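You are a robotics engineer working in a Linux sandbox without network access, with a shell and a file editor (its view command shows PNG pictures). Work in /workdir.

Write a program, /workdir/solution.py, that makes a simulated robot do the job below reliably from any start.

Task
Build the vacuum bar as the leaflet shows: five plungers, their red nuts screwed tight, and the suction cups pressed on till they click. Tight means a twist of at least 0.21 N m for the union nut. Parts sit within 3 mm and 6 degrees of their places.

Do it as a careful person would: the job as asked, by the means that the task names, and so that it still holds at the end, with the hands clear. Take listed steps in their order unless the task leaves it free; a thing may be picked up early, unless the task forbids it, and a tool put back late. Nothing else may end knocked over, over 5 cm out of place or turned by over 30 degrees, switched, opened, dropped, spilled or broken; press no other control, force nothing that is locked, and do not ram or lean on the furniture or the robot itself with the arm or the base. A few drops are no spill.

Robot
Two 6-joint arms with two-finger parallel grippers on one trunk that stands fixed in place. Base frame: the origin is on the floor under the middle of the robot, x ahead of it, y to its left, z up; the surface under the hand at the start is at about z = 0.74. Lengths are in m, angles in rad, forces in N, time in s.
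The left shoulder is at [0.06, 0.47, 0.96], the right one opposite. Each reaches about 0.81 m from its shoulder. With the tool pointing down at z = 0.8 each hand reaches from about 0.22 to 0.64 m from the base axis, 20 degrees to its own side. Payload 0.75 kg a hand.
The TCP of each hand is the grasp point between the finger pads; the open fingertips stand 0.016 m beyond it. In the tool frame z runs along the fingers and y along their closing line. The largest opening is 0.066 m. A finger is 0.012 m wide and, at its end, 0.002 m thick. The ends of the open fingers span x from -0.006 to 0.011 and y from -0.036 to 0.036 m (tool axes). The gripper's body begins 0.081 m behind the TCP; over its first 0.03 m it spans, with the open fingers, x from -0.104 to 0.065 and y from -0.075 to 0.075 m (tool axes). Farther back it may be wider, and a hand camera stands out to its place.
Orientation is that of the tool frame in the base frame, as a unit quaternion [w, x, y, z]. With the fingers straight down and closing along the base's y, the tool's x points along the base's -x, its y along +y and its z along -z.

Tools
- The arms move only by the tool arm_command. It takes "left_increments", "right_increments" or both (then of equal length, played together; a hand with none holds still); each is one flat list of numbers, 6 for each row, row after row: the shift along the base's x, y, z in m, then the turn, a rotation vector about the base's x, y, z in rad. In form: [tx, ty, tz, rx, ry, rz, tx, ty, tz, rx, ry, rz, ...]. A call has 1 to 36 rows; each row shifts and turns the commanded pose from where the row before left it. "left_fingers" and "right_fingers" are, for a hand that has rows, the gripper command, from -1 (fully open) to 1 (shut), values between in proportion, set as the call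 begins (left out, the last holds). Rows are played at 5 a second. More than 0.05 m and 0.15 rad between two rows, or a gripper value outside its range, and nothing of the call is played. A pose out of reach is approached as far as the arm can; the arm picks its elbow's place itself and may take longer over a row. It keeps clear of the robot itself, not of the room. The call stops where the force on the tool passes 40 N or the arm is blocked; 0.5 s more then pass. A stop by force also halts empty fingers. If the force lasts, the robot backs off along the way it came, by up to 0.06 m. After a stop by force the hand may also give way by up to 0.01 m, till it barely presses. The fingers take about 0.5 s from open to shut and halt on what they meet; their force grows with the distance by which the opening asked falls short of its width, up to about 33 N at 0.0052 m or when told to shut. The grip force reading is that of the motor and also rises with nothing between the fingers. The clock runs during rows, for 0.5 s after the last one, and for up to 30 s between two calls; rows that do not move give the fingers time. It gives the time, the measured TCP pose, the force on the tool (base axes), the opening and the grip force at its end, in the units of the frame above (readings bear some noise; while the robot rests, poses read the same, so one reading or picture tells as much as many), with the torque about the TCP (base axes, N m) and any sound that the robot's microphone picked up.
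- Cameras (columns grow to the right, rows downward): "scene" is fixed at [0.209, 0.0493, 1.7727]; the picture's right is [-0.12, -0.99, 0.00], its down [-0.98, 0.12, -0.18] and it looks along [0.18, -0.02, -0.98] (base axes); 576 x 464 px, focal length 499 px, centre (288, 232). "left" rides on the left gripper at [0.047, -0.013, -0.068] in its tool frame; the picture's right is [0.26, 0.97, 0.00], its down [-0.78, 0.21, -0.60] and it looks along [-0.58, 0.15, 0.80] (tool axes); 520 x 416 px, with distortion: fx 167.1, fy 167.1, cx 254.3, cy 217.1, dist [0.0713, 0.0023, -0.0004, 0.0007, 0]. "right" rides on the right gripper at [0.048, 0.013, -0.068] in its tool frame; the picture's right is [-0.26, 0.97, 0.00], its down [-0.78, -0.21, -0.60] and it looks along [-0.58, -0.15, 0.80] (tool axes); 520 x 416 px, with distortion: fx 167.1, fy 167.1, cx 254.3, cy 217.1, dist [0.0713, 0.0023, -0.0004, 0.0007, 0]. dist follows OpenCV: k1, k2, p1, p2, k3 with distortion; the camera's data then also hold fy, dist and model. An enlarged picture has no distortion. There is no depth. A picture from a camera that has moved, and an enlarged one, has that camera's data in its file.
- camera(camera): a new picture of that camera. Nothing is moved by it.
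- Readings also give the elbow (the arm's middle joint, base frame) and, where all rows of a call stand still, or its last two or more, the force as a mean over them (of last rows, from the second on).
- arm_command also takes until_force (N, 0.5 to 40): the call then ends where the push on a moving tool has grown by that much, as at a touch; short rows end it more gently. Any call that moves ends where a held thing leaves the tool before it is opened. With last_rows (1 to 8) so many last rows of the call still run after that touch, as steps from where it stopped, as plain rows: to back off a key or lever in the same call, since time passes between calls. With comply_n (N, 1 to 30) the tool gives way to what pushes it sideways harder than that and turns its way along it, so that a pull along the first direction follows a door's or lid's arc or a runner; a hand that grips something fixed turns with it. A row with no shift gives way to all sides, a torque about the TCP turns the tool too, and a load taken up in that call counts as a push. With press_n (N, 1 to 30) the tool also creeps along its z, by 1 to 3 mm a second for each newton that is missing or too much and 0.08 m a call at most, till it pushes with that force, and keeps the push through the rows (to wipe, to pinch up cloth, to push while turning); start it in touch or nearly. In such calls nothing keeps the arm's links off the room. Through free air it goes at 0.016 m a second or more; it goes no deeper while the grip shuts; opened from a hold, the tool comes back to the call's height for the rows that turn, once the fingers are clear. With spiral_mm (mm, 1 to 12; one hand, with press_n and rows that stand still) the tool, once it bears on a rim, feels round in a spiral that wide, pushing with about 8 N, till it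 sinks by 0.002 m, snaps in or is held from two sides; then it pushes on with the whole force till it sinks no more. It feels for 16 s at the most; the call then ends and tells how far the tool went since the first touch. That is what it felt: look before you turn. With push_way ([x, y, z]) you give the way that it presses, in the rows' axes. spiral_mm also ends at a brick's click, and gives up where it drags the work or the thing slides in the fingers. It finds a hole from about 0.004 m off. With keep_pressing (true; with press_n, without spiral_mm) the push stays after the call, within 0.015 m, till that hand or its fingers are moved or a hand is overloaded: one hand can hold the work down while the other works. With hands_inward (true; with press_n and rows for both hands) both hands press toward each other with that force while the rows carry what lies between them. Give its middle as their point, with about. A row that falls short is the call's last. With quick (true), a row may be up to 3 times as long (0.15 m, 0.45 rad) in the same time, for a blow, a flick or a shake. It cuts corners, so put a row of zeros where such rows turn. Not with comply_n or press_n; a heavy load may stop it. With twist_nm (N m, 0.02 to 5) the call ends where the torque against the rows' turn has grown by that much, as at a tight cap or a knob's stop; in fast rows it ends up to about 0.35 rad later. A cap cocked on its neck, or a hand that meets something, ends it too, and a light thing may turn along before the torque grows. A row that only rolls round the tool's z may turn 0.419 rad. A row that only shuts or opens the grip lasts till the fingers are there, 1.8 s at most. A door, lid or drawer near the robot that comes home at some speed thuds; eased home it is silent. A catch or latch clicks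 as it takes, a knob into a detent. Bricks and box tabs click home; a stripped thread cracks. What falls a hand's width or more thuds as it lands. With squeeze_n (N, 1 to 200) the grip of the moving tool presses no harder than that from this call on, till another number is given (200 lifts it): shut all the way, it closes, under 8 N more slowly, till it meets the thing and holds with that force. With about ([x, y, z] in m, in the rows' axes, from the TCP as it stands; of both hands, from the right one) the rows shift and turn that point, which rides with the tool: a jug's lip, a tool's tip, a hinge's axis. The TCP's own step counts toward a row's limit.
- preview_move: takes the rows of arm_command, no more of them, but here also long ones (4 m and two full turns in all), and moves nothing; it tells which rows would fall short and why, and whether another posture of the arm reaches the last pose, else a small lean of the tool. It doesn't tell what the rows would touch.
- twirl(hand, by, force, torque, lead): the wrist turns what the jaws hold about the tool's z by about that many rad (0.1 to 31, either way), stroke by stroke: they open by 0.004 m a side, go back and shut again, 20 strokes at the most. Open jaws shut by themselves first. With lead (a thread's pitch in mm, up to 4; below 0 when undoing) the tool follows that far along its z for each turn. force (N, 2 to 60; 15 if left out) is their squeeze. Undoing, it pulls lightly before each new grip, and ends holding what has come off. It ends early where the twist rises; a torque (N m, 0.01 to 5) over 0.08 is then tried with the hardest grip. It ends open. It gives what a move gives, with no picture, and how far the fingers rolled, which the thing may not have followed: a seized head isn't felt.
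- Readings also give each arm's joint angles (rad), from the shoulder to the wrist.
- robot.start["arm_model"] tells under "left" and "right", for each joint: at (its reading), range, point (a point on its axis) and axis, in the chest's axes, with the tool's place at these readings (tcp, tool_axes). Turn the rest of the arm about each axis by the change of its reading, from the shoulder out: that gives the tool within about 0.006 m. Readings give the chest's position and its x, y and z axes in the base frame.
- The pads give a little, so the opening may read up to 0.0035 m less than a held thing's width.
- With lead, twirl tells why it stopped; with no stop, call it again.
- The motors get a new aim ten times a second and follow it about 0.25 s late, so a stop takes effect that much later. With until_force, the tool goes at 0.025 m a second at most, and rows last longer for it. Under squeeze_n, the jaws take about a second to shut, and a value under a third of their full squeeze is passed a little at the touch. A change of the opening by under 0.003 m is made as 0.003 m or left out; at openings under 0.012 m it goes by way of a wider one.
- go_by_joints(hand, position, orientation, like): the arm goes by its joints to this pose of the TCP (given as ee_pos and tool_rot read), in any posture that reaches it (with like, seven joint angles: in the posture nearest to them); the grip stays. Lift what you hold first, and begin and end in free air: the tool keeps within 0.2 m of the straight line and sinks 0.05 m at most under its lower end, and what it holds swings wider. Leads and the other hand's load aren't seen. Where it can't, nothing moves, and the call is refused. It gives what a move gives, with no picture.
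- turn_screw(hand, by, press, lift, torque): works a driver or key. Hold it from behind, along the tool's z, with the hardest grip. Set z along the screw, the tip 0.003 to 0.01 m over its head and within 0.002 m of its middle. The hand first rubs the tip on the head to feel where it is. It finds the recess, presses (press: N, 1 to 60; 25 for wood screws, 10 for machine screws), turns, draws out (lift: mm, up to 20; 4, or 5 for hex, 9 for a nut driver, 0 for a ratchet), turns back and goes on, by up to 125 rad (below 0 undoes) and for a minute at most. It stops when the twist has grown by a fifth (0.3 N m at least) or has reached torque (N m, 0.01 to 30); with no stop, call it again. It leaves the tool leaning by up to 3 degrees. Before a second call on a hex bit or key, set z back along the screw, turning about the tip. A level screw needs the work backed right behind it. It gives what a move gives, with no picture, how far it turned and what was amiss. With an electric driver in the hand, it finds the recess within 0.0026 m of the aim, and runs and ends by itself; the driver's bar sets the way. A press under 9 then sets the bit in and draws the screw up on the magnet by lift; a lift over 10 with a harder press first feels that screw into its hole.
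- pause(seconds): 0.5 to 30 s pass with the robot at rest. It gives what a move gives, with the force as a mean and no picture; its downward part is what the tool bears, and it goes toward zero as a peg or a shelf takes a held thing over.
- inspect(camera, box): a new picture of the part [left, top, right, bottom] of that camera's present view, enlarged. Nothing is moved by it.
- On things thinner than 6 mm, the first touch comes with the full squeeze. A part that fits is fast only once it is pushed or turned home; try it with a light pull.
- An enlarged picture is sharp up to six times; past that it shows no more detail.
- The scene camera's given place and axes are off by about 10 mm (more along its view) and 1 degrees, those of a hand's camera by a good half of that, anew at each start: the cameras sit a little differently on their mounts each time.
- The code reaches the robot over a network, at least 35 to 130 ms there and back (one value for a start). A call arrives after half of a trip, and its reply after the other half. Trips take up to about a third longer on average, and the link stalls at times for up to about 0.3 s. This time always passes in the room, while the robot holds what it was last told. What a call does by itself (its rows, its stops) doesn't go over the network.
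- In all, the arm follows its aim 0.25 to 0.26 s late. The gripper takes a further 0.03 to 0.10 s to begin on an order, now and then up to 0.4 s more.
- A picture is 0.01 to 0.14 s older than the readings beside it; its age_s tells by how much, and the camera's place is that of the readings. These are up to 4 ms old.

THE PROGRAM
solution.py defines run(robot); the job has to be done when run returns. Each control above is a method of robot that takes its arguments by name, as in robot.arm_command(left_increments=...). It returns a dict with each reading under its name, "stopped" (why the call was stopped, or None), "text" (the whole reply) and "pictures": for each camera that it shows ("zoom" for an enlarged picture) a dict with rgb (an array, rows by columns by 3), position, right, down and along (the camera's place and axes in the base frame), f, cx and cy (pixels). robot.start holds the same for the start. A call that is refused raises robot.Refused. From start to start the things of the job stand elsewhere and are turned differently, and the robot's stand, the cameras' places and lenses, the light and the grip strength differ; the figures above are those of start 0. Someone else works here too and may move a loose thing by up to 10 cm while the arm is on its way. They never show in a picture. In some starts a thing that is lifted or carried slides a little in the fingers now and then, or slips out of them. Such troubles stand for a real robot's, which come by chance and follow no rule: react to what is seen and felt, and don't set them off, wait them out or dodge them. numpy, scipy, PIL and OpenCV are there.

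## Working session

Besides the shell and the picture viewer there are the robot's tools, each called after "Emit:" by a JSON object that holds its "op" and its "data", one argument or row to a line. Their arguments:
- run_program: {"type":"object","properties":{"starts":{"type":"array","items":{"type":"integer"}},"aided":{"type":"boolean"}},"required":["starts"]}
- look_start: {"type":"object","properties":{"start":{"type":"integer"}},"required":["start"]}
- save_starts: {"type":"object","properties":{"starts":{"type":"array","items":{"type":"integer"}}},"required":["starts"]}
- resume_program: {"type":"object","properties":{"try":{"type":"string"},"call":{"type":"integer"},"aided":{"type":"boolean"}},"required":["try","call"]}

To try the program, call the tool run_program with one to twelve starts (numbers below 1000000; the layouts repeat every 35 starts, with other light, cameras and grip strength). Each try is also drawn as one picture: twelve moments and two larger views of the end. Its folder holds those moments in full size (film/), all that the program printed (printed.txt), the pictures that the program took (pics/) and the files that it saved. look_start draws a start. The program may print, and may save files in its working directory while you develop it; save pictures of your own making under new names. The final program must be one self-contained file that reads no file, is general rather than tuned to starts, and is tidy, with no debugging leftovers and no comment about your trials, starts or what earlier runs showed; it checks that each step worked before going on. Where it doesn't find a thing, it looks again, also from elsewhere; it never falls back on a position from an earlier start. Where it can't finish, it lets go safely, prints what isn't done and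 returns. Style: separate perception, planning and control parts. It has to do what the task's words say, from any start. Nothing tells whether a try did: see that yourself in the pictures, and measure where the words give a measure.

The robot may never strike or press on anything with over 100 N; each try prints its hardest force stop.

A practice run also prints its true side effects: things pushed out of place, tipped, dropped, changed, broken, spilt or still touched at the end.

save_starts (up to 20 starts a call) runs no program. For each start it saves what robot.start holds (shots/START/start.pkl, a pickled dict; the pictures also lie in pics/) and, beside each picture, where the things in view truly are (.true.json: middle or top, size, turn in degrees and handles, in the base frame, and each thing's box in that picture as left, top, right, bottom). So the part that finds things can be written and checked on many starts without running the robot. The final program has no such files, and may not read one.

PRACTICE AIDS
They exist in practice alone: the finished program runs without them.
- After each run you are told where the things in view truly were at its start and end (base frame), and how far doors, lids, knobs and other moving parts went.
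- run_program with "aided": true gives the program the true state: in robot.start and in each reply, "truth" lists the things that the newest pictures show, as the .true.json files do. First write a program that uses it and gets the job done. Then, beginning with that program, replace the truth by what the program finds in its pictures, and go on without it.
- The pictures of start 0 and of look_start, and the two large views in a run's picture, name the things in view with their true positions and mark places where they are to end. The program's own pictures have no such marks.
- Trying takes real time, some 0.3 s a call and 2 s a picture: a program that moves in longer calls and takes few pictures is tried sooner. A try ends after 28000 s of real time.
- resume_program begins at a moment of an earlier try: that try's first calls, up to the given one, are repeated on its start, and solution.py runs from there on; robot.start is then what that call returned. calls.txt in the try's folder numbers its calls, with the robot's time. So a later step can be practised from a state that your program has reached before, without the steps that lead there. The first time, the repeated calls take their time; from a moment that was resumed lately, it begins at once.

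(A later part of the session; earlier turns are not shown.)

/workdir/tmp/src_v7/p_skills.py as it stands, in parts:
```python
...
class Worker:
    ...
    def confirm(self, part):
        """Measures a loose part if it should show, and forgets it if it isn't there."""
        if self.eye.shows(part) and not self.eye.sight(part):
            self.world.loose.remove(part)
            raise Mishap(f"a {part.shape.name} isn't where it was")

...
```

Emit:
{"op": "run_program", "data": {
  "starts": [41,42,43,45,46,47,49,51,73,76,78,80],
  "aided": true
}}

```text
start 41: the program ran to its end; ended at 771 s after 483 calls; force stops 0; side effects: none; picture: runs/022_start41/film.png
truly, at the start (base frame, m): vacuum bar middle [0.428, 0.081, 0.773], turned 92.0 degrees; spring plunger middle [0.681, 0.303, 0.769], turned -103.0 degrees; spring plunger middle [0.605, 0.414, 0.769], turned 8.0 degrees; spring plunger middle [0.629, 0.356, 0.769], turned -163.0 degrees; spring plunger middle [0.572, 0.08, 0.769], turned 120.0 degrees; spring plunger middle [0.261, 0.288, 0.769], turned -105.0 degrees; union nut middle [0.246, 0.34, 0.747], turned -87.0 degrees; suction cup middle [0.373, -0.218, 0.752], turned -110.0 degrees; union nut middle [0.555, 0.18, 0.747], turned 34.0 degrees; suction cup middle [0.324, -0.276, 0.752], turned -31.0 degrees; union nut middle [0.519, -0.081, 0.747], turned 171.0 degrees; suction cup middle [0.535, -0.193, 0.752], turned 114.0 degrees; union nut middle [0.303, -0.02, 0.747], turned 10.0 degrees; suction cup middle [0.435, -0.193, 0.752], turned 79.0 degrees; union nut middle [0.322, 0.149, 0.747], turned -178.0 degrees; suction cup middle [0.5, -0.256, 0.752], turned -61.0 degrees
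truly, at the end (base frame, m): vacuum bar middle [0.428, 0.081, 0.773], turned 92.0 degrees; spring plunger middle [0.432, 0.012, 0.819], turned -41.0 degrees; spring plunger middle [0.248, 0.001, 0.748], turned -99.0 degrees; spring plunger middle [0.429, 0.081, 0.819], turned 150.0 degrees; spring plunger middle [0.572, 0.08, 0.769], turned 120.0 degrees; spring plunger middle [0.234, 0.062, 0.748], turned -98.0 degrees; union nut middle [0.246, 0.341, 0.747], turned -88.0 degrees; suction cup middle [0.373, -0.218, 0.752], turned -110.0 degrees; union nut middle [0.555, 0.18, 0.747], turned 34.0 degrees; suction cup middle [0.324, -0.276, 0.752], turned -31.0 degrees; union nut middle [0.519, -0.081, 0.747], turned 171.0 degrees; suction cup middle [0.535, -0.193, 0.752], turned 114.0 degrees; union nut middle [0.303, -0.02, 0.747], turned 10.0 degrees; suction cup middle [0.435, -0.193, 0.752], turned 79.0 degrees; union nut middle [0.322, 0.149, 0.747], turned -178.0 degrees; suction cup middle [0.5, -0.256, 0.752], turned -61.0 degrees
crash

start 42: the program ran to its end; ended at 3189 s after 1987 calls; force stops 0; side effects: vb plunger2 is still touched; picture: runs/022_start42/film.png
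truly, at the start (base frame, m): vacuum bar middle [0.418, 0.117, 0.773], turned -85.0 degrees; spring plunger middle [0.306, 0.049, 0.769], turned -127.0 degrees; spring plunger middle [0.585, 0.241, 0.769], turned -102.0 degrees; spring plunger middle [0.546, 0.205, 0.769], turned -176.0 degrees; spring plunger middle [0.571, 0.117, 0.769], turned 96.0 degrees; spring plunger middle [0.565, 0.43, 0.769], turned -26.0 degrees; union nut middle [0.253, 0.202, 0.747], turned 108.0 degrees; suction cup middle [0.339, -0.203, 0.752], turned -131.0 degrees; union nut middle [0.279, 0.131, 0.747], turned 7.0 degrees; suction cup middle [0.437, -0.175, 0.752], turned -58.0 degrees; union nut middle [0.275, -0.009, 0.747], turned 22.0 degrees; suction cup middle [0.534, 0.045, 0.752], turned -58.0 degrees; union nut middle [0.521, 0.138, 0.747], turned 154.0 degrees; suction cup middle [0.495, -0.144, 0.752], turned -40.0 degrees; union nut middle [0.257, -0.218, 0.747], turned -120.0 degrees; suction cup middle [0.614, -0.223, 0.752], turned 133.0 degrees
truly, at the end (base frame, m): vacuum bar middle [0.418, 0.117, 0.773], turned -85.0 degrees; spring plunger middle [0.412, 0.187, 0.819], turned -102.0 degrees; spring plunger middle [0.418, 0.118, 0.819], turned -123.0 degrees; spring plunger middle [0.096, -0.003, 0.148], turned -19.0 degrees; spring plunger middle [0.424, 0.047, 0.819], turned 35.0 degrees; union nut middle [0.253, 0.202, 0.747], turned 108.0 degrees; suction cup middle [0.339, -0.203, 0.752], turned -131.0 degrees; union nut middle [0.355, 0.184, 0.747], turned 7.0 degrees; suction cup middle [0.437, -0.175, 0.752], turned -58.0 degrees; union nut middle [0.275, -0.009, 0.747], turned 22.0 degrees; suction cup middle [0.534, 0.045, 0.752], turned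 -58.0 degrees; union nut middle [0.52, 0.139, 0.747], turned 154.0 degrees; suction cup middle [0.495, -0.144, 0.752], turned -40.0 degrees; union nut middle [0.257, -0.218, 0.747], turned -120.0 degrees; suction cup middle [0.614, -0.223, 0.752], turned 133.0 degrees; plunger holder middle [0.418, 0.353, 0.748], turned -90.0 degrees
Giving up: a plunger isn't to be seen
Not done: 2 plungers aren't in, 5 nuts aren't tight, 5 cups aren't on straight.
14 mishaps

start 43: the program ran to its end; ended at 2424 s after 1488 calls; force stops 0; side effects: vb plunger0 on the floor; picture: runs/022_start43/film.png
truly, at the start (base frame, m): vacuum bar middle [0.484, 0.019, 0.773], turned -89.0 degrees; spring plunger middle [0.282, 0.315, 0.769], turned 49.0 degrees; spring plunger middle [0.62, 0.37, 0.769], turned -98.0 degrees; spring plunger middle [0.539, 0.364, 0.769], turned 102.0 degrees; spring plunger middle [0.585, 0.218, 0.769], turned 155.0 degrees; spring plunger middle [0.325, 0.086, 0.769], turned -128.0 degrees; union nut middle [0.339, 0.017, 0.747], turned -3.0 degrees; suction cup middle [0.445, -0.252, 0.752], turned -90.0 degrees; union nut middle [0.366, -0.129, 0.747], turned 173.0 degrees; suction cup middle [0.599, -0.05, 0.752], turned 108.0 degrees; union nut middle [0.436, -0.202, 0.747], turned 110.0 degrees; suction cup middle [0.601, -0.151, 0.752], turned 67.0 degrees; union nut middle [0.362, -0.196, 0.747], turned 64.0 degrees; suction cup middle [0.387, -0.024, 0.752], turned 90.0 degrees; union nut middle [0.398, 0.055, 0.747], turned -96.0 degrees; suction cup middle [0.576, 0.08, 0.752], turned 54.0 degrees
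truly, at the end (base frame, m): vacuum bar middle [0.484, 0.019, 0.773], turned -89.0 degrees; spring plunger middle [0.485, -0.051, 0.819], turned 20.0 degrees; spring plunger middle [0.481, 0.158, 0.819], turned 151.0 degrees; spring plunger middle [0.488, -0.121, 0.819], turned 160.0 degrees; spring plunger middle [0.484, 0.019, 0.819], turned -148.0 degrees; union nut middle [0.331, 0.09, 0.747], turned 7.0 degrees; suction cup middle [0.445, -0.252, 0.752], turned -90.0 degrees; union nut middle [0.366, -0.129, 0.747], turned 173.0 degrees; suction cup middle [0.599, -0.05, 0.752], turned 108.0 degrees; union nut middle [0.436, -0.202, 0.747], turned 110.0 degrees; suction cup middle [0.601, -0.151, 0.752], turned 67.0 degrees; union nut middle [0.362, -0.196, 0.747], turned 64.0 degrees; suction cup middle [0.387, -0.024, 0.752], turned 90.0 degrees; union nut middle [0.398, 0.055, 0.747], turned -96.0 degrees; suction cup middle [0.576, 0.08, 0.752], turned 54.0 degrees; plunger holder middle [0.468, 0.303, 0.748], turned -90.0 degrees
Giving up: a plunger isn't to be seen
Not done: 1 plungers aren't in, 5 nuts aren't tight, 5 cups aren't on straight.
8 mishaps

start 45: the program ran to its end; ended at 674 s after 421 calls; force stops 0; side effects: none; picture: runs/022_start45/film.png
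truly, at the start (base frame, m): vacuum bar middle [0.483, 0.085, 0.773], turned -89.0 degrees; spring plunger middle [0.306, 0.089, 0.769], turned 85.0 degrees; spring plunger middle [0.367, 0.426, 0.769], turned 10.0 degrees; spring plunger middle [0.316, 0.011, 0.769], turned 163.0 degrees; spring plunger middle [0.712, 0.421, 0.769], turned -82.0 degrees; spring plunger middle [0.379, 0.259, 0.769], turned -44.0 degrees; union nut middle [0.58, 0.06, 0.747], turned 161.0 degrees; suction cup middle [0.354, -0.238, 0.752], turned -46.0 degrees; union nut middle [0.604, 0.267, 0.747], turned 36.0 degrees; suction cup middle [0.391, -0.037, 0.752], turned 148.0 degrees; union nut middle [0.52, -0.158, 0.747], turned 160.0 degrees; suction cup middle [0.592, -0.034, 0.752], turned 166.0 degrees; union nut middle [0.596, -0.093, 0.747], turned -49.0 degrees; suction cup middle [0.468, -0.14, 0.752], turned 86.0 degrees; union nut middle [0.324, -0.043, 0.747], turned 112.0 degrees; suction cup middle [0.652, -0.196, 0.752], turned -155.0 degrees
truly, at the end (base frame, m): vacuum bar middle [0.483, 0.085, 0.773], turned -89.0 degrees; spring plunger middle [0.48, 0.224, 0.819], turned 110.0 degrees; spring plunger middle [0.484, 0.014, 0.819], turned -19.0 degrees; spring plunger middle [0.483, 0.084, 0.819], turned 123.0 degrees; spring plunger middle [0.757, 0.439, 0.748], turned -67.0 degrees; spring plunger middle [0.481, 0.154, 0.819], turned 136.0 degrees; union nut middle [0.287, 0.044, 0.747], turned 102.0 degrees; suction cup middle [0.354, -0.238, 0.752], turned -46.0 degrees; union nut middle [0.604, 0.267, 0.747], turned 36.0 degrees; suction cup middle [0.391, -0.037, 0.752], turned 148.0 degrees; union nut middle [0.52, -0.158, 0.747], turned 160.0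 degrees; suction cup middle [0.279, -0.005, 0.752], turned 131.0 degrees; union nut middle [0.596, -0.093, 0.747], turned -49.0 degrees; suction cup middle [0.468, -0.14, 0.752], turned 86.0 degrees; union nut middle [0.324, -0.043, 0.747], turned 112.0 degrees; suction cup middle [0.652, -0.196, 0.752], turned -155.0 degrees
crash

start 46: the program ran to its end; ended at 801 s after 512 calls; force stops 0; side effects: none; picture: runs/022_start46/film.png
truly, at the start (base frame, m): vacuum bar middle [0.467, 0.058, 0.773], turned 87.0 degrees; spring plunger middle [0.377, 0.226, 0.769], turned 136.0 degrees; spring plunger middle [0.606, 0.219, 0.769], turned -64.0 degrees; spring plunger middle [0.292, 0.064, 0.769], turned 92.0 degrees; spring plunger middle [0.692, 0.243, 0.769], turned -31.0 degrees; spring plunger middle [0.661, 0.343, 0.769], turned 85.0 degrees; union nut middle [0.622, 0.117, 0.747], turned -73.0 degrees; suction cup middle [0.287, -0.267, 0.752], turned 28.0 degrees; union nut middle [0.609, -0.041, 0.747], turned 5.0 degrees; suction cup middle [0.326, -0.176, 0.752], turned 95.0 degrees; union nut middle [0.366, 0.161, 0.747], turned 94.0 degrees; suction cup middle [0.535, -0.263, 0.752], turned -60.0 degrees; union nut middle [0.596, -0.128, 0.747], turned 53.0 degrees; suction cup middle [0.317, -0.003, 0.752], turned 180.0 degrees; union nut middle [0.584, 0.047, 0.747], turned -153.0 degrees; suction cup middle [0.454, -0.263, 0.752], turned -76.0 degrees
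truly, at the end (base frame, m): vacuum bar middle [0.467, 0.058, 0.773], turned 87.0 degrees; spring plunger middle [0.47, 0.128, 0.819], turned 161.0 degrees; spring plunger middle [0.473, 0.198, 0.819], turned 102.0 degrees; spring plunger middle [0.467, 0.058, 0.819], turned -154.0 degrees; spring plunger middle [0.464, -0.011, 0.819], turned -66.0 degrees; spring plunger middle [0.696, 0.366, 0.748], turned 127.0 degrees; union nut middle [0.622, 0.117, 0.747], turned -73.0 degrees; suction cup middle [0.287, -0.267, 0.752], turned 28.0 degrees; union nut middle [0.609, -0.041, 0.747], turned 5.0 degrees; suction cup middle [0.326, -0.176, 0.752], turned 95.0 degrees; union nut middle [0.366, 0.161, 0.747], turned 94.0 degrees; suction cup middle [0.535, -0.263, 0.752], turned -60.0 degrees; union nut middle [0.596, -0.128, 0.747], turned 53.0 degrees; suction cup middle [0.317, -0.003, 0.752], turned 180.0 degrees; union nut middle [0.584, 0.047, 0.747], turned -153.0 degrees; suction cup middle [0.454, -0.263, 0.752], turned -76.0 degrees
crash

start 47: the program ran to its end; ended at 558 s after 337 calls; force stops 0; side effects: none; picture: runs/022_start47/film.png
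truly, at the start (base frame, m): vacuum bar middle [0.487, -0.02, 0.773], turned 88.0 degrees; spring plunger middle [0.394, -0.091, 0.769], turned 27.0 degrees; spring plunger middle [0.324, 0.143, 0.769], turned -44.0 degrees; spring plunger middle [0.661, 0.139, 0.769], turned -18.0 degrees; spring plunger middle [0.599, 0.26, 0.769], turned 8.0 degrees; spring plunger middle [0.297, 0.217, 0.769], turned 62.0 degrees; union nut middle [0.363, -0.207, 0.747], turned -110.0 degrees; suction cup middle [0.584, -0.334, 0.752], turned -117.0 degrees; union nut middle [0.514, -0.242, 0.747], turned -126.0 degrees; suction cup middle [0.491, -0.316, 0.752], turned -110.0 degrees; union nut middle [0.389, 0.022, 0.747], turned 29.0 degrees; suction cup middle [0.439, -0.246, 0.752], turned -97.0 degrees; union nut middle [0.338, -0.07, 0.747], turned 122.0 degrees; suction cup middle [0.297, -0.276, 0.752], turned -51.0 degrees; union nut middle [0.577, -0.134, 0.747], turned -27.0 degrees; suction cup middle [0.577, 0.014, 0.752], turned -115.0 degrees
truly, at the end (base frame, m): vacuum bar middle [0.487, -0.02, 0.773], turned 88.0 degrees; spring plunger middle [0.37, -0.116, 0.748], turned -58.0 degrees; spring plunger middle [0.487, -0.02, 0.819], turned 59.0 degrees; spring plunger middle [0.3, 0.006, 0.748], turned 143.0 degrees; spring plunger middle [0.691, 0.225, 0.748], turned -93.0 degrees; spring plunger middle [0.492, 0.12, 0.819], turned 78.0 degrees; union nut middle [0.363, -0.207, 0.747], turned -110.0 degrees; suction cup middle [0.584, -0.334, 0.752], turned -117.0 degrees; union nut middle [0.514, -0.242, 0.747], turned -126.0 degrees; suction cup middle [0.491, -0.316, 0.752], turned -110.0 degrees; union nut middle [0.389, 0.022, 0.747], turned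 29.0 degrees; suction cup middle [0.439, -0.246, 0.752], turned -97.0 degrees; union nut middle [0.338, -0.07, 0.747], turned 122.0 degrees; suction cup middle [0.297, -0.276, 0.752], turned -51.0 degrees; union nut middle [0.577, -0.134, 0.747], turned -27.0 degrees; suction cup middle [0.33, -0.14, 0.752], turned -133.0 degrees
crash

start 49: the program ran to its end; ended at 564 s after 344 calls; force stops 0; side effects: none; picture: runs/022_start49/film.png
truly, at the start (base frame, m): vacuum bar middle [0.5, 0.228, 0.773], turned -89.0 degrees; spring plunger middle [0.352, 0.353, 0.769], turned 143.0 degrees; spring plunger middle [0.58, 0.258, 0.769], turned 49.0 degrees; spring plunger middle [0.624, 0.228, 0.769], turned -32.0 degrees; spring plunger middle [0.638, 0.457, 0.769], turned 114.0 degrees; spring plunger middle [0.624, 0.565, 0.769], turned -134.0 degrees; union nut middle [0.353, 0.231, 0.747], turned 44.0 degrees; suction cup middle [0.578, -0.163, 0.752], turned 163.0 degrees; union nut middle [0.345, 0.564, 0.747], turned 111.0 degrees; suction cup middle [0.508, -0.057, 0.752], turned 15.0 degrees; union nut middle [0.412, 0.271, 0.747], turned -111.0 degrees; suction cup middle [0.62, 0.04, 0.752], turned 32.0 degrees; union nut middle [0.361, 0.15, 0.747], turned -30.0 degrees; suction cup middle [0.441, -0.054, 0.752], turned 103.0 degrees; union nut middle [0.352, -0.077, 0.747], turned 10.0 degrees; suction cup middle [0.3, -0.003, 0.752], turned 131.0 degrees
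truly, at the end (base frame, m): vacuum bar middle [0.5, 0.228, 0.773], turned -89.0 degrees; spring plunger middle [0.502, 0.158, 0.819], turned -137.0 degrees; spring plunger middle [0.499, 0.298, 0.819], turned 56.0 degrees; spring plunger middle [0.498, 0.368, 0.819], turned 178.0 degrees; spring plunger middle [0.5, 0.229, 0.819], turned 83.0 degrees; spring plunger middle [0.502, 0.089, 0.819], turned 19.0 degrees; union nut middle [0.353, 0.231, 0.747], turned 44.0 degrees; suction cup middle [0.578, -0.163, 0.752], turned 163.0 degrees; union nut middle [0.345, 0.564, 0.747], turned 111.0 degrees; suction cup middle [0.508, -0.057, 0.752], turned 15.0 degrees; union nut middle [0.412, 0.271, 0.747], turned -111.0 degrees; suction cup middle [0.62, 0.04, 0.752], turned 32.0 degrees; union nut middle [0.361, 0.15, 0.747], turned -30.0 degrees; suction cup middle [0.441, -0.054, 0.752], turned 103.0 degrees; union nut middle [0.352, -0.077, 0.747], turned 10.0 degrees; suction cup middle [0.3, -0.003, 0.752], turned 131.0 degrees
Not done: 0 plungers aren't in, 5 nuts aren't tight, 5 cups aren't on straight.
5 mishaps

start 51: the program ran to its end; ended at 525 s after 353 calls; force stops 0; side effects: none; picture: runs/022_start51/film.png
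truly, at the start (base frame, m): vacuum bar middle [0.485, 0.037, 0.773], turned -91.0 degrees; spring plunger middle [0.671, 0.283, 0.769], turned -141.0 degrees; spring plunger middle [0.601, 0.157, 0.769], turned -117.0 degrees; spring plunger middle [0.292, 0.312, 0.769], turned -50.0 degrees; spring plunger middle [0.307, 0.156, 0.769], turned 145.0 degrees; spring plunger middle [0.57, 0.08, 0.769], turned 118.0 degrees; union nut middle [0.352, -0.036, 0.747], turned -62.0 degrees; suction cup middle [0.644, -0.252, 0.752], turned 91.0 degrees; union nut middle [0.389, 0.186, 0.747], turned -41.0 degrees; suction cup middle [0.502, -0.197, 0.752], turned -158.0 degrees; union nut middle [0.595, 0.029, 0.747], turned -76.0 degrees; suction cup middle [0.351, 0.023, 0.752], turned 17.0 degrees; union nut middle [0.37, 0.099, 0.747], turned -165.0 degrees; suction cup middle [0.581, -0.157, 0.752], turned -86.0 degrees; union nut middle [0.288, 0.098, 0.747], turned -162.0 degrees; suction cup middle [0.363, -0.225, 0.752], turned -67.0 degrees
truly, at the end (base frame, m): vacuum bar middle [0.485, 0.037, 0.773], turned -91.0 degrees; spring plunger middle [0.485, 0.107, 0.819], turned -168.0 degrees; spring plunger middle [0.485, 0.037, 0.819], turned 41.0 degrees; spring plunger middle [0.483, -0.103, 0.819], turned -36.0 degrees; spring plunger middle [0.486, 0.177, 0.819], turned 169.0 degrees; spring plunger middle [0.484, -0.033, 0.819], turned 111.0 degrees; union nut middle [0.352, -0.036, 0.747], turned -62.0 degrees; suction cup middle [0.644, -0.252, 0.752], turned 91.0 degrees; union nut middle [0.389, 0.186, 0.747], turned -41.0 degrees; suction cup middle [0.502, -0.197, 0.752], turned -158.0 degrees; union nut middle [0.341, -0.147, 0.747], turned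 -45.0 degrees; suction cup middle [0.351, 0.023, 0.752], turned 17.0 degrees; union nut middle [0.37, 0.099, 0.747], turned -165.0 degrees; suction cup middle [0.581, -0.157, 0.752], turned -86.0 degrees; union nut middle [0.288, 0.098, 0.747], turned -162.0 degrees; suction cup middle [0.363, -0.225, 0.752], turned -67.0 degrees
Not done: 0 plungers aren't in, 5 nuts aren't tight, 5 cups aren't on straight.
5 mishaps

start 73: the program ran to its end; ended at 609 s after 394 calls; force stops 0; side effects: none; picture: runs/022_start73/film.png
truly, at the start (base frame, m): vacuum bar middle [0.548, 0.151, 0.773], turned 104.0 degrees; spring plunger middle [0.413, 0.305, 0.748], turned -13.0 degrees; spring plunger middle [0.451, 0.532, 0.769], turned 134.0 degrees; spring plunger middle [0.358, 0.225, 0.769], turned -55.0 degrees; spring plunger middle [0.62, 0.492, 0.769], turned -95.0 degrees; spring plunger middle [0.413, 0.368, 0.748], turned -146.0 degrees; union nut middle [0.407, 0.178, 0.747], turned -78.0 degrees; suction cup middle [0.537, -0.145, 0.752], turned -143.0 degrees; union nut middle [0.415, 0.112, 0.747], turned 58.0 degrees; suction cup middle [0.465, -0.124, 0.752], turned -109.0 degrees; union nut middle [0.307, -0.051, 0.747], turned -7.0 degrees; suction cup middle [0.393, -0.129, 0.752], turned -9.0 degrees; union nut middle [0.303, 0.084, 0.747], turned -134.0 degrees; suction cup middle [0.41, -0.03, 0.752], turned -171.0 degrees; union nut middle [0.306, 0.16, 0.747], turned 79.0 degrees; suction cup middle [0.31, -0.127, 0.752], turned 0.0 degrees
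truly, at the end (base frame, m): vacuum bar middle [0.548, 0.151, 0.773], turned 104.0 degrees; spring plunger middle [0.565, 0.083, 0.819], turned 74.0 degrees; spring plunger middle [0.532, 0.219, 0.819], turned -143.0 degrees; spring plunger middle [0.549, 0.151, 0.819], turned -149.0 degrees; spring plunger middle [0.515, 0.287, 0.819], turned 66.0 degrees; spring plunger middle [0.581, 0.015, 0.819], turned -154.0 degrees; union nut middle [0.407, 0.178, 0.747], turned -78.0 degrees; suction cup middle [0.537, -0.145, 0.752], turned -143.0 degrees; union nut middle [0.415, 0.112, 0.747], turned 58.0 degrees; suction cup middle [0.465, -0.124, 0.752], turned -109.0 degrees; union nut middle [0.307, -0.051, 0.747], turned -7.0 degrees; suction cup middle [0.393, -0.129, 0.752], turned -9.0 degrees; union nut middle [0.303, 0.084, 0.747], turned -134.0 degrees; suction cup middle [0.41, -0.03, 0.752], turned -171.0 degrees; union nut middle [0.306, 0.16, 0.747], turned 79.0 degrees; suction cup middle [0.31, -0.127, 0.752], turned 0.0 degrees
Not done: 0 plungers aren't in, 5 nuts aren't tight, 5 cups aren't on straight.
6 mishaps

start 76: the program ran to its end; ended at 513 s after 314 calls; force stops 0; side effects: none; picture: runs/022_start76/film.png
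truly, at the start (base frame, m): vacuum bar middle [0.428, 0.081, 0.773], turned 92.0 degrees; spring plunger middle [0.681, 0.303, 0.769], turned -103.0 degrees; spring plunger middle [0.605, 0.414, 0.769], turned 8.0 degrees; spring plunger middle [0.629, 0.356, 0.769], turned -163.0 degrees; spring plunger middle [0.572, 0.08, 0.769], turned 120.0 degrees; spring plunger middle [0.261, 0.288, 0.769], turned -105.0 degrees; union nut middle [0.246, 0.34, 0.747], turned -87.0 degrees; suction cup middle [0.373, -0.218, 0.752], turned -110.0 degrees; union nut middle [0.555, 0.18, 0.747], turned 34.0 degrees; suction cup middle [0.324, -0.276, 0.752], turned -31.0 degrees; union nut middle [0.519, -0.081, 0.747], turned 171.0 degrees; suction cup middle [0.535, -0.193, 0.752], turned 114.0 degrees; union nut middle [0.303, -0.02, 0.747], turned 10.0 degrees; suction cup middle [0.435, -0.193, 0.752], turned 79.0 degrees; union nut middle [0.322, 0.149, 0.747], turned -178.0 degrees; suction cup middle [0.5, -0.256, 0.752], turned -61.0 degrees
truly, at the end (base frame, m): vacuum bar middle [0.428, 0.081, 0.773], turned 92.0 degrees; spring plunger middle [0.693, 0.266, 0.748], turned -168.0 degrees; spring plunger middle [0.248, -0.047, 0.748], turned -84.0 degrees; spring plunger middle [0.619, 0.312, 0.748], turned 165.0 degrees; spring plunger middle [0.572, 0.08, 0.769], turned 120.0 degrees; spring plunger middle [0.261, 0.288, 0.769], turned -105.0 degrees; union nut middle [0.246, 0.34, 0.747], turned -87.0 degrees; suction cup middle [0.373, -0.218, 0.752], turned -110.0 degrees; union nut middle [0.555, 0.18, 0.747], turned 34.0 degrees; suction cup middle [0.324, -0.276, 0.752], turned -31.0 degrees; union nut middle [0.519, -0.081, 0.747], turned 171.0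 degrees; suction cup middle [0.535, -0.193, 0.752], turned 114.0 degrees; union nut middle [0.303, -0.02, 0.747], turned 10.0 degrees; suction cup middle [0.435, -0.193, 0.752], turned 79.0 degrees; union nut middle [0.322, 0.149, 0.747], turned -178.0 degrees; suction cup middle [0.5, -0.256, 0.752], turned -61.0 degrees
crash

start 78: the program ran to its end; ended at 818 s after 525 calls; force stops 0; side effects: none; picture: runs/022_start78/film.png
truly, at the start (base frame, m): vacuum bar middle [0.484, 0.019, 0.773], turned -89.0 degrees; spring plunger middle [0.282, 0.315, 0.769], turned 49.0 degrees; spring plunger middle [0.62, 0.37, 0.769], turned -98.0 degrees; spring plunger middle [0.54, 0.364, 0.769], turned 102.0 degrees; spring plunger middle [0.585, 0.217, 0.769], turned 155.0 degrees; spring plunger middle [0.325, 0.086, 0.769], turned -128.0 degrees; union nut middle [0.339, 0.017, 0.747], turned -3.0 degrees; suction cup middle [0.445, -0.252, 0.752], turned -90.0 degrees; union nut middle [0.366, -0.13, 0.747], turned 173.0 degrees; suction cup middle [0.599, -0.05, 0.752], turned 108.0 degrees; union nut middle [0.435, -0.202, 0.747], turned 110.0 degrees; suction cup middle [0.601, -0.152, 0.752], turned 67.0 degrees; union nut middle [0.362, -0.196, 0.747], turned 64.0 degrees; suction cup middle [0.387, -0.024, 0.752], turned 90.0 degrees; union nut middle [0.398, 0.055, 0.747], turned -96.0 degrees; suction cup middle [0.576, 0.08, 0.752], turned 54.0 degrees
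truly, at the end (base frame, m): vacuum bar middle [0.484, 0.019, 0.773], turned -89.0 degrees; spring plunger middle [0.485, 0.019, 0.819], turned 148.0 degrees; spring plunger middle [0.488, -0.121, 0.819], turned 44.0 degrees; spring plunger middle [0.482, 0.089, 0.819], turned 157.0 degrees; spring plunger middle [0.481, 0.158, 0.819], turned 130.0 degrees; spring plunger middle [0.486, -0.051, 0.819], turned -54.0 degrees; union nut middle [0.339, 0.017, 0.747], turned -3.0 degrees; suction cup middle [0.445, -0.252, 0.752], turned -90.0 degrees; union nut middle [0.366, -0.13, 0.747], turned 173.0 degrees; suction cup middle [0.599, -0.05, 0.752], turned 108.0 degrees; union nut middle [0.435, -0.202, 0.747], turned 110.0 degrees; suction cup middle [0.601, -0.152, 0.752], turned 67.0 degrees; union nut middle [0.362, -0.196, 0.747], turned 64.0 degrees; suction cup middle [0.387, -0.024, 0.752], turned 90.0 degrees; union nut middle [0.405, 0.054, 0.747], turned -92.0 degrees; suction cup middle [0.576, 0.08, 0.752], turned 54.0 degrees
Not done: 0 plungers aren't in, 5 nuts aren't tight, 5 cups aren't on straight.
11 mishaps

start 80: the program ran to its end; ended at 943 s after 543 calls; force stops 0; side effects: none; picture: runs/022_start80/film.png
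truly, at the start (base frame, m): vacuum bar middle [0.483, 0.084, 0.773], turned -89.0 degrees; spring plunger middle [0.306, 0.089, 0.769], turned 85.0 degrees; spring plunger middle [0.367, 0.426, 0.769], turned 10.0 degrees; spring plunger middle [0.316, 0.01, 0.769], turned 163.0 degrees; spring plunger middle [0.712, 0.421, 0.769], turned -82.0 degrees; spring plunger middle [0.379, 0.259, 0.769], turned -44.0 degrees; union nut middle [0.58, 0.059, 0.747], turned 161.0 degrees; suction cup middle [0.354, -0.238, 0.752], turned -46.0 degrees; union nut middle [0.604, 0.267, 0.747], turned 36.0 degrees; suction cup middle [0.391, -0.038, 0.752], turned 148.0 degrees; union nut middle [0.52, -0.158, 0.747], turned 160.0 degrees; suction cup middle [0.592, -0.034, 0.752], turned 166.0 degrees; union nut middle [0.596, -0.093, 0.747], turned -49.0 degrees; suction cup middle [0.468, -0.14, 0.752], turned 86.0 degrees; union nut middle [0.324, -0.043, 0.747], turned 112.0 degrees; suction cup middle [0.652, -0.197, 0.752], turned -155.0 degrees
truly, at the end (base frame, m): vacuum bar middle [0.483, 0.084, 0.773], turned -89.0 degrees; spring plunger middle [0.486, -0.056, 0.819], turned 65.0 degrees; spring plunger middle [0.481, 0.225, 0.819], turned -15.0 degrees; spring plunger middle [0.484, 0.015, 0.819], turned 85.0 degrees; spring plunger middle [0.483, 0.084, 0.819], turned -128.0 degrees; spring plunger middle [0.482, 0.155, 0.819], turned -64.0 degrees; union nut middle [0.316, -0.136, 0.747], turned -163.0 degrees; suction cup middle [0.354, -0.238, 0.752], turned -46.0 degrees; union nut middle [0.604, 0.267, 0.747], turned 36.0 degrees; suction cup middle [0.391, -0.038, 0.752], turned 148.0 degrees; union nut middle [0.52, -0.158, 0.747], turned 160.0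 degrees; suction cup middle [0.399, 0.129, 0.752], turned 176.0 degrees; union nut middle [0.596, -0.093, 0.747], turned -49.0 degrees; suction cup middle [0.468, -0.14, 0.752], turned 86.0 degrees; union nut middle [0.325, -0.045, 0.747], turned 114.0 degrees; suction cup middle [0.652, -0.197, 0.752], turned -155.0 degrees
Not done: 0 plungers aren't in, 5 nuts aren't tight, 5 cups aren't on straight.
11 mishaps
```

```bash
cd /workdir; for s in 41 45 46 47 76; do echo "== $s"; grep -A40 CRASH runs/022_start$s/out.txt | tail -8 | cut -c1-200; grep PRINT runs/022_start$s/out.txt | cut -c1-120; done
```

```text
== 41
  File "solution.py", line 2577, in _go
    _run(robot)
    ~~~~^^^^^^^
  File "solution.py", line 2422, in run
    job.build()
    ~~~~~~~~~^^
  File "solution.py", line 2398, in build
    print("Going on after:", mishap)
[112] PRINT Going on after: test drop plunger 3
[133] PRINT Going on after: test drop plunger 2
[174] PRINT Going on after: test drop plunger 1
[215] PRINT Going on after: a plunger isn't where it was
[268] PRINT Going on after: a plunger isn't where it was
[291] PRINT Going on after: a plunger isn't where it was
[332] PRINT Going on after: test drop plunger 0
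[397] PRINT Going on after: something is in the fingers' way
[447] PRINT Going on after: a plunger isn't where it was
[459] PRINT Going on after: a plunger isn't where it was
[483] PRINT Going on after: a plunger isn't where it was
[483] PRINT crash
== 45
  File "solution.py", line 2577, in _go
    _run(robot)
    ~~~~^^^^^^^
  File "solution.py", line 2422, in run
    job.build()
    ~~~~~~~~~^^
  File "solution.py", line 2398, in build
    print("Going on after:", mishap)
[106] PRINT Going on after: test drop plunger 3
[127] PRINT Going on after: test drop plunger 2
[146] PRINT Going on after: test drop plunger 1
[173] PRINT Going on after: a plunger isn't where it was
[252] PRINT Going on after: test drop plunger 0
[333] PRINT Going on after: a plunger isn't where it was
[355] PRINT Going on after: a plunger isn't where it was
[377] PRINT Going on after: a plunger isn't where it was
[399] PRINT Going on after: a plunger isn't where it was
[421] PRINT Going on after: a plunger isn't where it was
[421] PRINT crash
== 46
  File "solution.py", line 2577, in _go
    _run(robot)
    ~~~~^^^^^^^
  File "solution.py", line 2422, in run
    job.build()
    ~~~~~~~~~^^
  File "solution.py", line 2398, in build
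    print("Going on after:", mishap)
[72] PRINT Going on after: test drop plunger 3
[97] PRINT Going on after: test drop plunger 2
[122] PRINT Going on after: test drop plunger 1
[166] PRINT Going on after: test drop plunger 0
[242] PRINT Going on after: something is in the fingers' way
[284] PRINT Going on after: the bar isn't where it was
[317] PRINT Going on after: the bar isn't where it was
[402] PRINT Going on after: a plunger isn't where it was
[420] PRINT Going on after: a plunger isn't where it was
[444] PRINT Going on after: a plunger isn't where it was
[467] PRINT Going on after: a plunger isn't where it was
[490] PRINT Going on after: a plunger isn't where it was
[512] PRINT Going on after: a plunger isn't where it was
[512] PRINT crash
== 47
    self.confirm(part)
    ~~~~~~~~~~~~^^^^^^
  File "solution.py", line 1933, in confirm
    self.world.loose.remove(part)
    ~~~~~~~~~~~~~~~~~~~~~~~^^^^^^
ValueError: list.remove(x): x not in list

[337] PRINT crash
[94] PRINT Going on after: test drop plunger 3
[119] PRINT Going on after: test drop plunger 2
[152] PRINT Going on after: a plunger isn't where it was
[179] PRINT Going on after: the left arm stopped: stopped in row 6 (left hand): the held thing left the tool; the comman
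[203] PRINT Going on after: test drop plunger 1
[266] PRINT Going on after: test drop plunger 0
[283] PRINT Going on after: something is in the fingers' way
[337] PRINT crash
== 76
  File "solution.py", line 2577, in _go
    _run(robot)
    ~~~~^^^^^^^
  File "solution.py", line 2422, in run
    job.build()
    ~~~~~~~~~^^
  File "solution.py", line 2398, in build
    print("Going on after:", mishap)
[104] PRINT Going on after: test drop plunger 3
[162] PRINT Going on after: test drop plunger 2
[192] PRINT Going on after: test drop plunger 1
[211] PRINT Going on after: a plunger isn't where it was
[237] PRINT Going on after: a plunger isn't where it was
[257] PRINT Going on after: a plunger isn't where it was
[277] PRINT Going on after: a plunger isn't where it was
[296] PRINT Going on after: a plunger isn't where it was
[314] PRINT Going on after: a plunger isn't where it was
[314] PRINT crash
```

```bash
cd /workdir && for s in 42 43 49 51 73 78 80; do echo "== $s"; grep -E "PRINT" runs/022_start$s/out.txt | cut -c1-100 | sed 's/PRINT Going on after: //' | tr '\n' ';'; echo; done
```

```text
== 42
[68] test drop plunger 3;[87] test drop plunger 2;[131] test drop plunger 1;[154] a plunger isn't where it was;[213] test drop plunger 0;[939] something is in the fingers' way;[1207] something is in the fingers' way;[1339] something is in the fingers' way;[1474] a plunger isn't where it was;[1600] something is in the fingers' way;[1731] something is in the fingers' way;[1873] a plunger isn't where it was;[1985] PRINT Giving up: a plunger isn't to be seen;[1987] PRINT Not done: 2 plungers aren't in, 5 nuts aren't tight, 5 cups aren't on straight.;
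== 43
[80] test drop plunger 3;[104] test drop plunger 2;[144] test drop plunger 1;[180] test drop plunger 0;[218] a plunger isn't where it was;[1008] something is in the fingers' way;[1484] PRINT Giving up: a plunger isn't to be seen;[1488] PRINT Not done: 1 plungers aren't in, 5 nuts aren't tight, 5 cups aren't on straight.;
== 49
[85] test drop plunger 3;[110] test drop plunger 2;[131] test drop plunger 1;[198] test drop plunger 0;[344] PRINT Not done: 0 plungers aren't in, 5 nuts aren't tight, 5 cups aren't on straight.;
== 51
[101] test drop plunger 3;[146] test drop plunger 2;[171] test drop plunger 1;[198] test drop plunger 0;[353] PRINT Not done: 0 plungers aren't in, 5 nuts aren't tight, 5 cups aren't on straight.;
== 73
[141] test drop plunger 3;[181] test drop plunger 2;[198] test drop plunger 1;[238] something is in the fingers' way;[312] test drop plunger 0;[394] PRINT Not done: 0 plungers aren't in, 5 nuts aren't tight, 5 cups aren't on straight.;
== 78
[80] test drop plunger 3;[104] test drop plunger 2;[148] test drop plunger 1;[170] test drop plunger 0;[254] lost sight of the socket;[284] lost sight of the socket;[292] a plunger isn't where it was;[353] something is in the fingers' way;[402] something is in the fingers' way;[452] something is in the fingers' way;[525] PRINT Not done: 0 plungers aren't in, 5 nuts aren't tight, 5 cups aren't on straight.;
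== 80
[123] test drop plunger 3;[137] a plunger isn't where it was;[150] a plunger isn't where it was;[163] a plunger isn't where it was;[201] test drop plunger 2;[240] test drop plunger 1;[261] test drop plunger 0;[363] the bar isn't where it was;[434] something is in the fingers' way;[504] the bar isn't where it was;[543] PRINT Not done: 0 plungers aren't in, 5 nuts aren't tight, 5 cups aren't on straight.;
```

```bash
cd /workdir
./lg 022_start76 192 260 170 | grep -v '^\[[0-9]*\] \. ' | head -70
```

```text
[192] PRINT Going on after: test drop plunger 1
[192] l.get_clear()
[195] r.get_clear()
[195] .recover() -> None 
[195] CHECKPOINT t 289 [0, 0, 0, 0, 0]
[198] l.adopt(.) -> None Body(plunger,[682.8 290.5 750.0],[20.2 -53.3 -5.6]) 0.53
[198] l.scan() -> None nnccpnncnccpppp bar [428.5 77.9 92.4] False off [1.0 0.3 0.1 -3.6 -0.1 1.8] tz 739.3
[201] l.scan() -> None nnccpnncnccpppp bar [428.5 77.9 92.4] False off [1.0 0.3 0.1 -3.6 -0.1 1.8] tz 739.3
[203] l.scan() -> None nnccpnncnccpppp bar [428.5 77.9 92.4] False off [1.0 0.2 0.1 -3.6 -0.1 1.8] tz 739.3
[206] l.scan() -> None nnccpnncnccpppp bar [428.5 77.8 92.4] True off [1.0 0.3 0.1 -3.6 -0.0 1.7] tz 739.3
[206] .rescue(plunger) -> (left,None,Part(plunger),None) 
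[206] l.pick(Part(plunger),None)
[208] l.scan() -> None nnccpnncnccpppp bar [428.5 78.3 92.4] True off [1.1 0.2 0.2 -3.6 -0.1 1.7] tz 739.0
[209] sight Part(plunger) True 0.45/1.00 rel [-2.6 5.9 -151.9] chg [0.1 -0.9 -0.6]
[211] sight Part(plunger) False 0.29/0.83 rel [-5.4 6.6 -22.5] chg [0.0 0.0 0.0]
[211] PRINT Going on after: a plunger isn't where it was
[211] l.get_clear()
[214] r.get_clear()
[214] .recover() -> None 
[214] CHECKPOINT t 328 [0, 0, 0, 0, 0]
[217] l.adopt(.) -> None Body(plunger,[683.4 291.0 749.8],[20.1 -53.4 -5.6]) 0.58
[217] l.scan() -> None nnccpnncnccpppp bar [428.5 78.2 92.4] False off [1.1 0.1 0.1 -3.6 -0.2 1.7] tz 739.0
[220] l.scan() -> None nnccpnncnccpppp bar [428.5 78.2 92.4] False off [1.1 0.1 0.1 -3.6 -0.2 1.7] tz 739.0
[223] l.scan() -> None nnccpnncnccpppp bar [428.5 78.3 92.4] False off [1.1 0.1 0.2 -3.5 -0.2 1.7] tz 739.0
[226] l.scan() -> None nnccpnncnccpppp bar [428.5 78.3 92.4] False off [1.1 0.1 0.1 -3.6 -0.1 1.8] tz 739.1
[228] l.scan() -> None nnccpnncnccpppp bar [428.5 78.3 92.4] False off [1.1 0.1 0.1 -3.6 -0.1 1.8] tz 739.1
[231] l.scan() -> None nnccpnncnccpppp bar [428.5 78.3 92.4] True off [1.1 0.1 0.0 -3.6 -0.1 1.8] tz 738.9
[231] .rescue(plunger) -> (left,None,Part(plunger),None) 
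[231] l.pick(Part(plunger),None)
[234] l.scan() -> None nnccpnncnccpppp bar [428.5 78.4 92.4] True off [1.1 0.1 0.0 -3.6 -0.1 1.8] tz 738.9
[235] sight Part(plunger) True 0.53/1.00 rel [-1.5 4.1 -144.2] chg [0.4 0.1 0.4]
[237] sight Part(plunger) False 0.27/0.91 rel [-0.7 9.7 -16.9] chg [0.0 0.0 0.0]
[237] PRINT Going on after: a plunger isn't where it was
[237] l.get_clear()
[240] r.get_clear()
[240] .recover() -> None 
[240] CHECKPOINT t 370 [0, 0, 0, 0, 0]
[243] l.adopt(.) -> None Body(plunger,[683.8 291.6 749.7],[20.2 -53.3 -5.6]) 0.54
[243] l.scan() -> None nnccpnncnccpppp bar [428.5 78.4 92.4] False off [1.1 0.1 0.1 -3.6 -0.1 1.8] tz 738.9
[246] l.scan() -> None nnccpnncnccpppp bar [428.5 78.4 92.4] False off [1.1 0.1 0.1 -3.6 -0.1 1.8] tz 738.9
[248] l.scan() -> None nnccpnncnccpppp bar [428.5 78.3 92.4] False off [1.1 0.1 0.0 -3.6 -0.2 1.8] tz 738.9
[251] l.scan() -> None nnccpnncnccpppp bar [428.6 78.3 92.4] True off [1.1 0.1 0.0 -3.5 -0.1 1.7] tz 738.9
[251] .rescue(plunger) -> (left,None,Part(plunger),None) 
[251] l.pick(Part(plunger),None)
[254] l.scan() -> None nnccpnncnccpppp bar [428.6 78.2 92.4] True off [1.1 0.1 -0.0 -3.5 -0.1 1.7] tz 739.0
[255] sight Part(plunger) True 0.48/1.00 rel [-1.2 7.7 -153.0] chg [0.0 -1.2 0.1]
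[257] sight Part(plunger) False 0.28/0.71 rel [-5.1 5.9 -20.6] chg [0.0 0.0 0.0]
[257] PRINT Going on after: a plunger isn't where it was
[257] l.get_clear()
[260] r.get_clear()
[260] .recover() -> None 
[260] CHECKPOINT t 405 [0, 0, 0, 0, 0]
```

```bash
cd /workdir && for s in 41 42 43 45 46 47 76 78 80; do grep -B1 "a plunger isn't where" runs/022_start$s/out.txt | grep -v PRINT | grep -v '^--' | sed "s/^/$s /; s/  */ /g" | cut -c1-110; done; ls runs/022_start76/fit_02[01]*; cat mont.py showpic.py
```

```text
41 [215] sight Part(plunger) False 0.25/1.00 rel [3.9 -5.2 -151.1] chg [0.0 0.0 0.0]
41 [268] sight Part(plunger) False 0.07/1.00 rel [41.3 -0.6 -64.8] chg [0.0 0.0 0.0]
41 [291] sight Part(plunger) False 0.07/1.00 rel [42.6 0.2 -64.3] chg [0.0 0.0 0.0]
41 [447] sight Part(plunger) False 0.03/1.00 rel [42.1 0.4 -62.0] chg [0.0 0.0 0.0]
41 [459] sight Part(plunger) False 0.06/1.00 rel [41.4 -1.5 -65.8] chg [0.0 0.0 0.0]
41 [483] sight Part(plunger) False 0.03/1.00 rel [42.3 0.6 -62.6] chg [0.0 0.0 0.0]
41 raise Mishap(f"a {part.shape.name} isn't where it was")
41 <run_path>.Mishap: a plunger isn't where it was
42 [154] sight Part(plunger) False 0.27/1.00 rel [-1.1 8.5 -17.9] chg [0.0 0.0 0.0]
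42 [1474] sight Part(plunger) False 0.00/1.00 rel [-10.1 28.6 -41.5] chg [0.0 0.0 0.0]
42 [1873] sight Part(plunger) False 0.04/1.00 rel [22.7 7.7 -142.9] chg [0.0 0.0 0.0]
43 [218] sight Part(plunger) False 0.02/0.98 rel [0.1 1.3 -153.7] chg [0.0 0.0 0.0]
45 [173] sight Part(plunger) False 0.14/1.00 rel [-23.9 -16.8 -145.6] chg [0.0 0.0 0.0]
45 [333] sight Part(plunger) False 0.28/1.00 rel [-39.3 -12.1 -15.1] chg [0.0 0.0 0.0]
45 [355] sight Part(plunger) False 0.27/1.00 rel [-39.1 -14.6 -14.4] chg [0.0 0.0 0.0]
45 [377] sight Part(plunger) False 0.27/1.00 rel [-40.4 -14.5 -14.5] chg [0.0 0.0 0.0]
45 [399] sight Part(plunger) False 0.27/1.00 rel [-39.0 -12.7 -15.0] chg [0.0 0.0 0.0]
45 [421] sight Part(plunger) False 0.27/1.00 rel [-39.8 -11.9 -14.3] chg [0.0 0.0 0.0]
45 raise Mishap(f"a {part.shape.name} isn't where it was")
45 <run_path>.Mishap: a plunger isn't where it was
46 [402] sight Part(plunger) False 0.28/1.00 rel [-36.1 -20.8 -13.4] chg [0.0 0.0 0.0]
46 [420] sight Part(plunger) False 0.26/1.00 rel [-37.4 -22.7 -17.7] chg [0.0 0.0 0.0]
46 [444] sight Part(plunger) False 0.28/1.00 rel [-37.0 -22.5 -17.3] chg [0.0 0.0 0.0]
46 [467] sight Part(plunger) False 0.28/1.00 rel [-36.7 -22.6 -15.9] chg [0.0 0.0 0.0]
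46 [490] sight Part(plunger) False 0.20/1.00 rel [-36.7 -22.8 -15.7] chg [0.0 0.0 0.0]
46 [512] sight Part(plunger) False 0.28/1.00 rel [-36.1 -23.0 -16.4] chg [0.0 0.0 0.0]
46 raise Mishap(f"a {part.shape.name} isn't where it was")
46 <run_path>.Mishap: a plunger isn't where it was
47 [152] sight Part(plunger) False 0.27/1.00 rel [-42.8 11.4 -16.2] chg [0.0 0.0 0.0]
76 [211] sight Part(plunger) False 0.29/0.83 rel [-5.4 6.6 -22.5] chg [0.0 0.0 0.0]
76 [237] sight Part(plunger) False 0.27/0.91 rel [-0.7 9.7 -16.9] chg [0.0 0.0 0.0]
76 [257] sight Part(plunger) False 0.28/0.71 rel [-5.1 5.9 -20.6] chg [0.0 0.0 0.0]
76 [277] sight Part(plunger) False 0.28/0.90 rel [-4.0 6.7 -19.1] chg [0.0 0.0 0.0]
76 [296] sight Part(plunger) False 0.27/0.95 rel [-1.8 8.0 -16.3] chg [0.0 0.0 0.0]
76 [314] sight Part(plunger) False 0.28/0.84 rel [-4.7 5.4 -18.1] chg [0.0 0.0 0.0]
76 raise Mishap(f"a {part.shape.name} isn't where it was")
76 <run_path>.Mishap: a plunger isn't where it was
78 [292] sight Part(plunger) False 0.00/0.94 rel [0.4 0.6 -182.2] chg [0.0 0.0 0.0]
80 [137] sight Part(plunger) False 0.29/1.00 rel [-6.7 -7.4 -19.8] chg [0.0 0.0 0.0]
80 [150] sight Part(plunger) False 0.29/1.00 rel [-6.7 -2.6 -19.2] chg [0.0 0.0 0.0]
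80 [163] sight Part(plunger) False 0.29/1.00 rel [-5.0 -6.3 -16.1] chg [0.0 0.0 0.0]
runs/022_start76/fit_0201_0286.jpg
runs/022_start76/fit_0201_0287.jpg
runs/022_start76/fit_0201_0288.jpg
runs/022_start76/fit_0201_0289.jpg
runs/022_start76/fit_0201_0290.jpg
runs/022_start76/fit_0206_0291.jpg
runs/022_start76/fit_0206_0292.jpg
runs/022_start76/fit_0206_0293.jpg
runs/022_start76/fit_0206_0294.jpg
runs/022_start76/fit_0206_0295.jpg
runs/022_start76/fit_0209_0296.jpg
runs/022_start76/fit_0209_0297.jpg
runs/022_start76/fit_0211_0298.jpg
runs/022_start76/fit_0211_0299.jpg
runs/022_start76/fit_0216_0300.jpg
runs/022_start76/fit_0216_0301.jpg
runs/022_start76/fit_0216_0302.jpg
runs/022_start76/fit_0216_0303.jpg
runs/022_start76/fit_0216_0304.jpg
runs/022_start76/fit_0217_0305.jpg
runs/022_start76/fit_0217_0306.jpg
runs/022_start76/fit_0217_0307.jpg
import sys, cv2, numpy as np
def mont(files, out, cols=2, scale=1.0, label=True):
    ims=[cv2.imread(f) if isinstance(f,str) else f for f in files]
    ims=[cv2.resize(i,None,fx=scale,fy=scale,interpolation=cv2.INTER_CUBIC if scale>1 else cv2.INTER_AREA) for i in ims]
    h=max(i.shape[0] for i in ims); w=max(i.shape[1] for i in ims)
    rows=(len(ims)+cols-1)//cols
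    M=np.zeros((rows*h,cols*w,3),np.uint8)
    for k,i in enumerate(ims):
        r,c=divmod(k,cols); M[r*h:r*h+i.shape[0],c*w:c*w+i.shape[1]]=i
        if label and isinstance(files[k],str):
            cv2.putText(M,'/'.join(files[k].split('/')[-3:]).replace('pics/',''),(c*w+3,r*h+12),cv2.FONT_HERSHEY_SIMPLEX,0.4,(0,255,255),1)
    cv2.imwrite(out,M)
if __name__=='__main__':
    mont(sys.argv[4:],sys.argv[1],int(sys.argv[2]),float(sys.argv[3]))
from rep import *
import mont
# showpic.py cols scale run:call ...
ims=[]; cache={}
for a in sys.argv[3:]:
    if ':' in a: run,a=a.split(':')
    if run not in cache: cache[run]=logof(run)[1]
    im=cv2.imread(cache[run][int(a)]); cv2.putText(im,a,(4,22),0,.8,(0,255,255),2); ims.append(im)
mont.mont(ims,'tmp/m.png',int(sys.argv[1]),float(sys.argv[2]))
```

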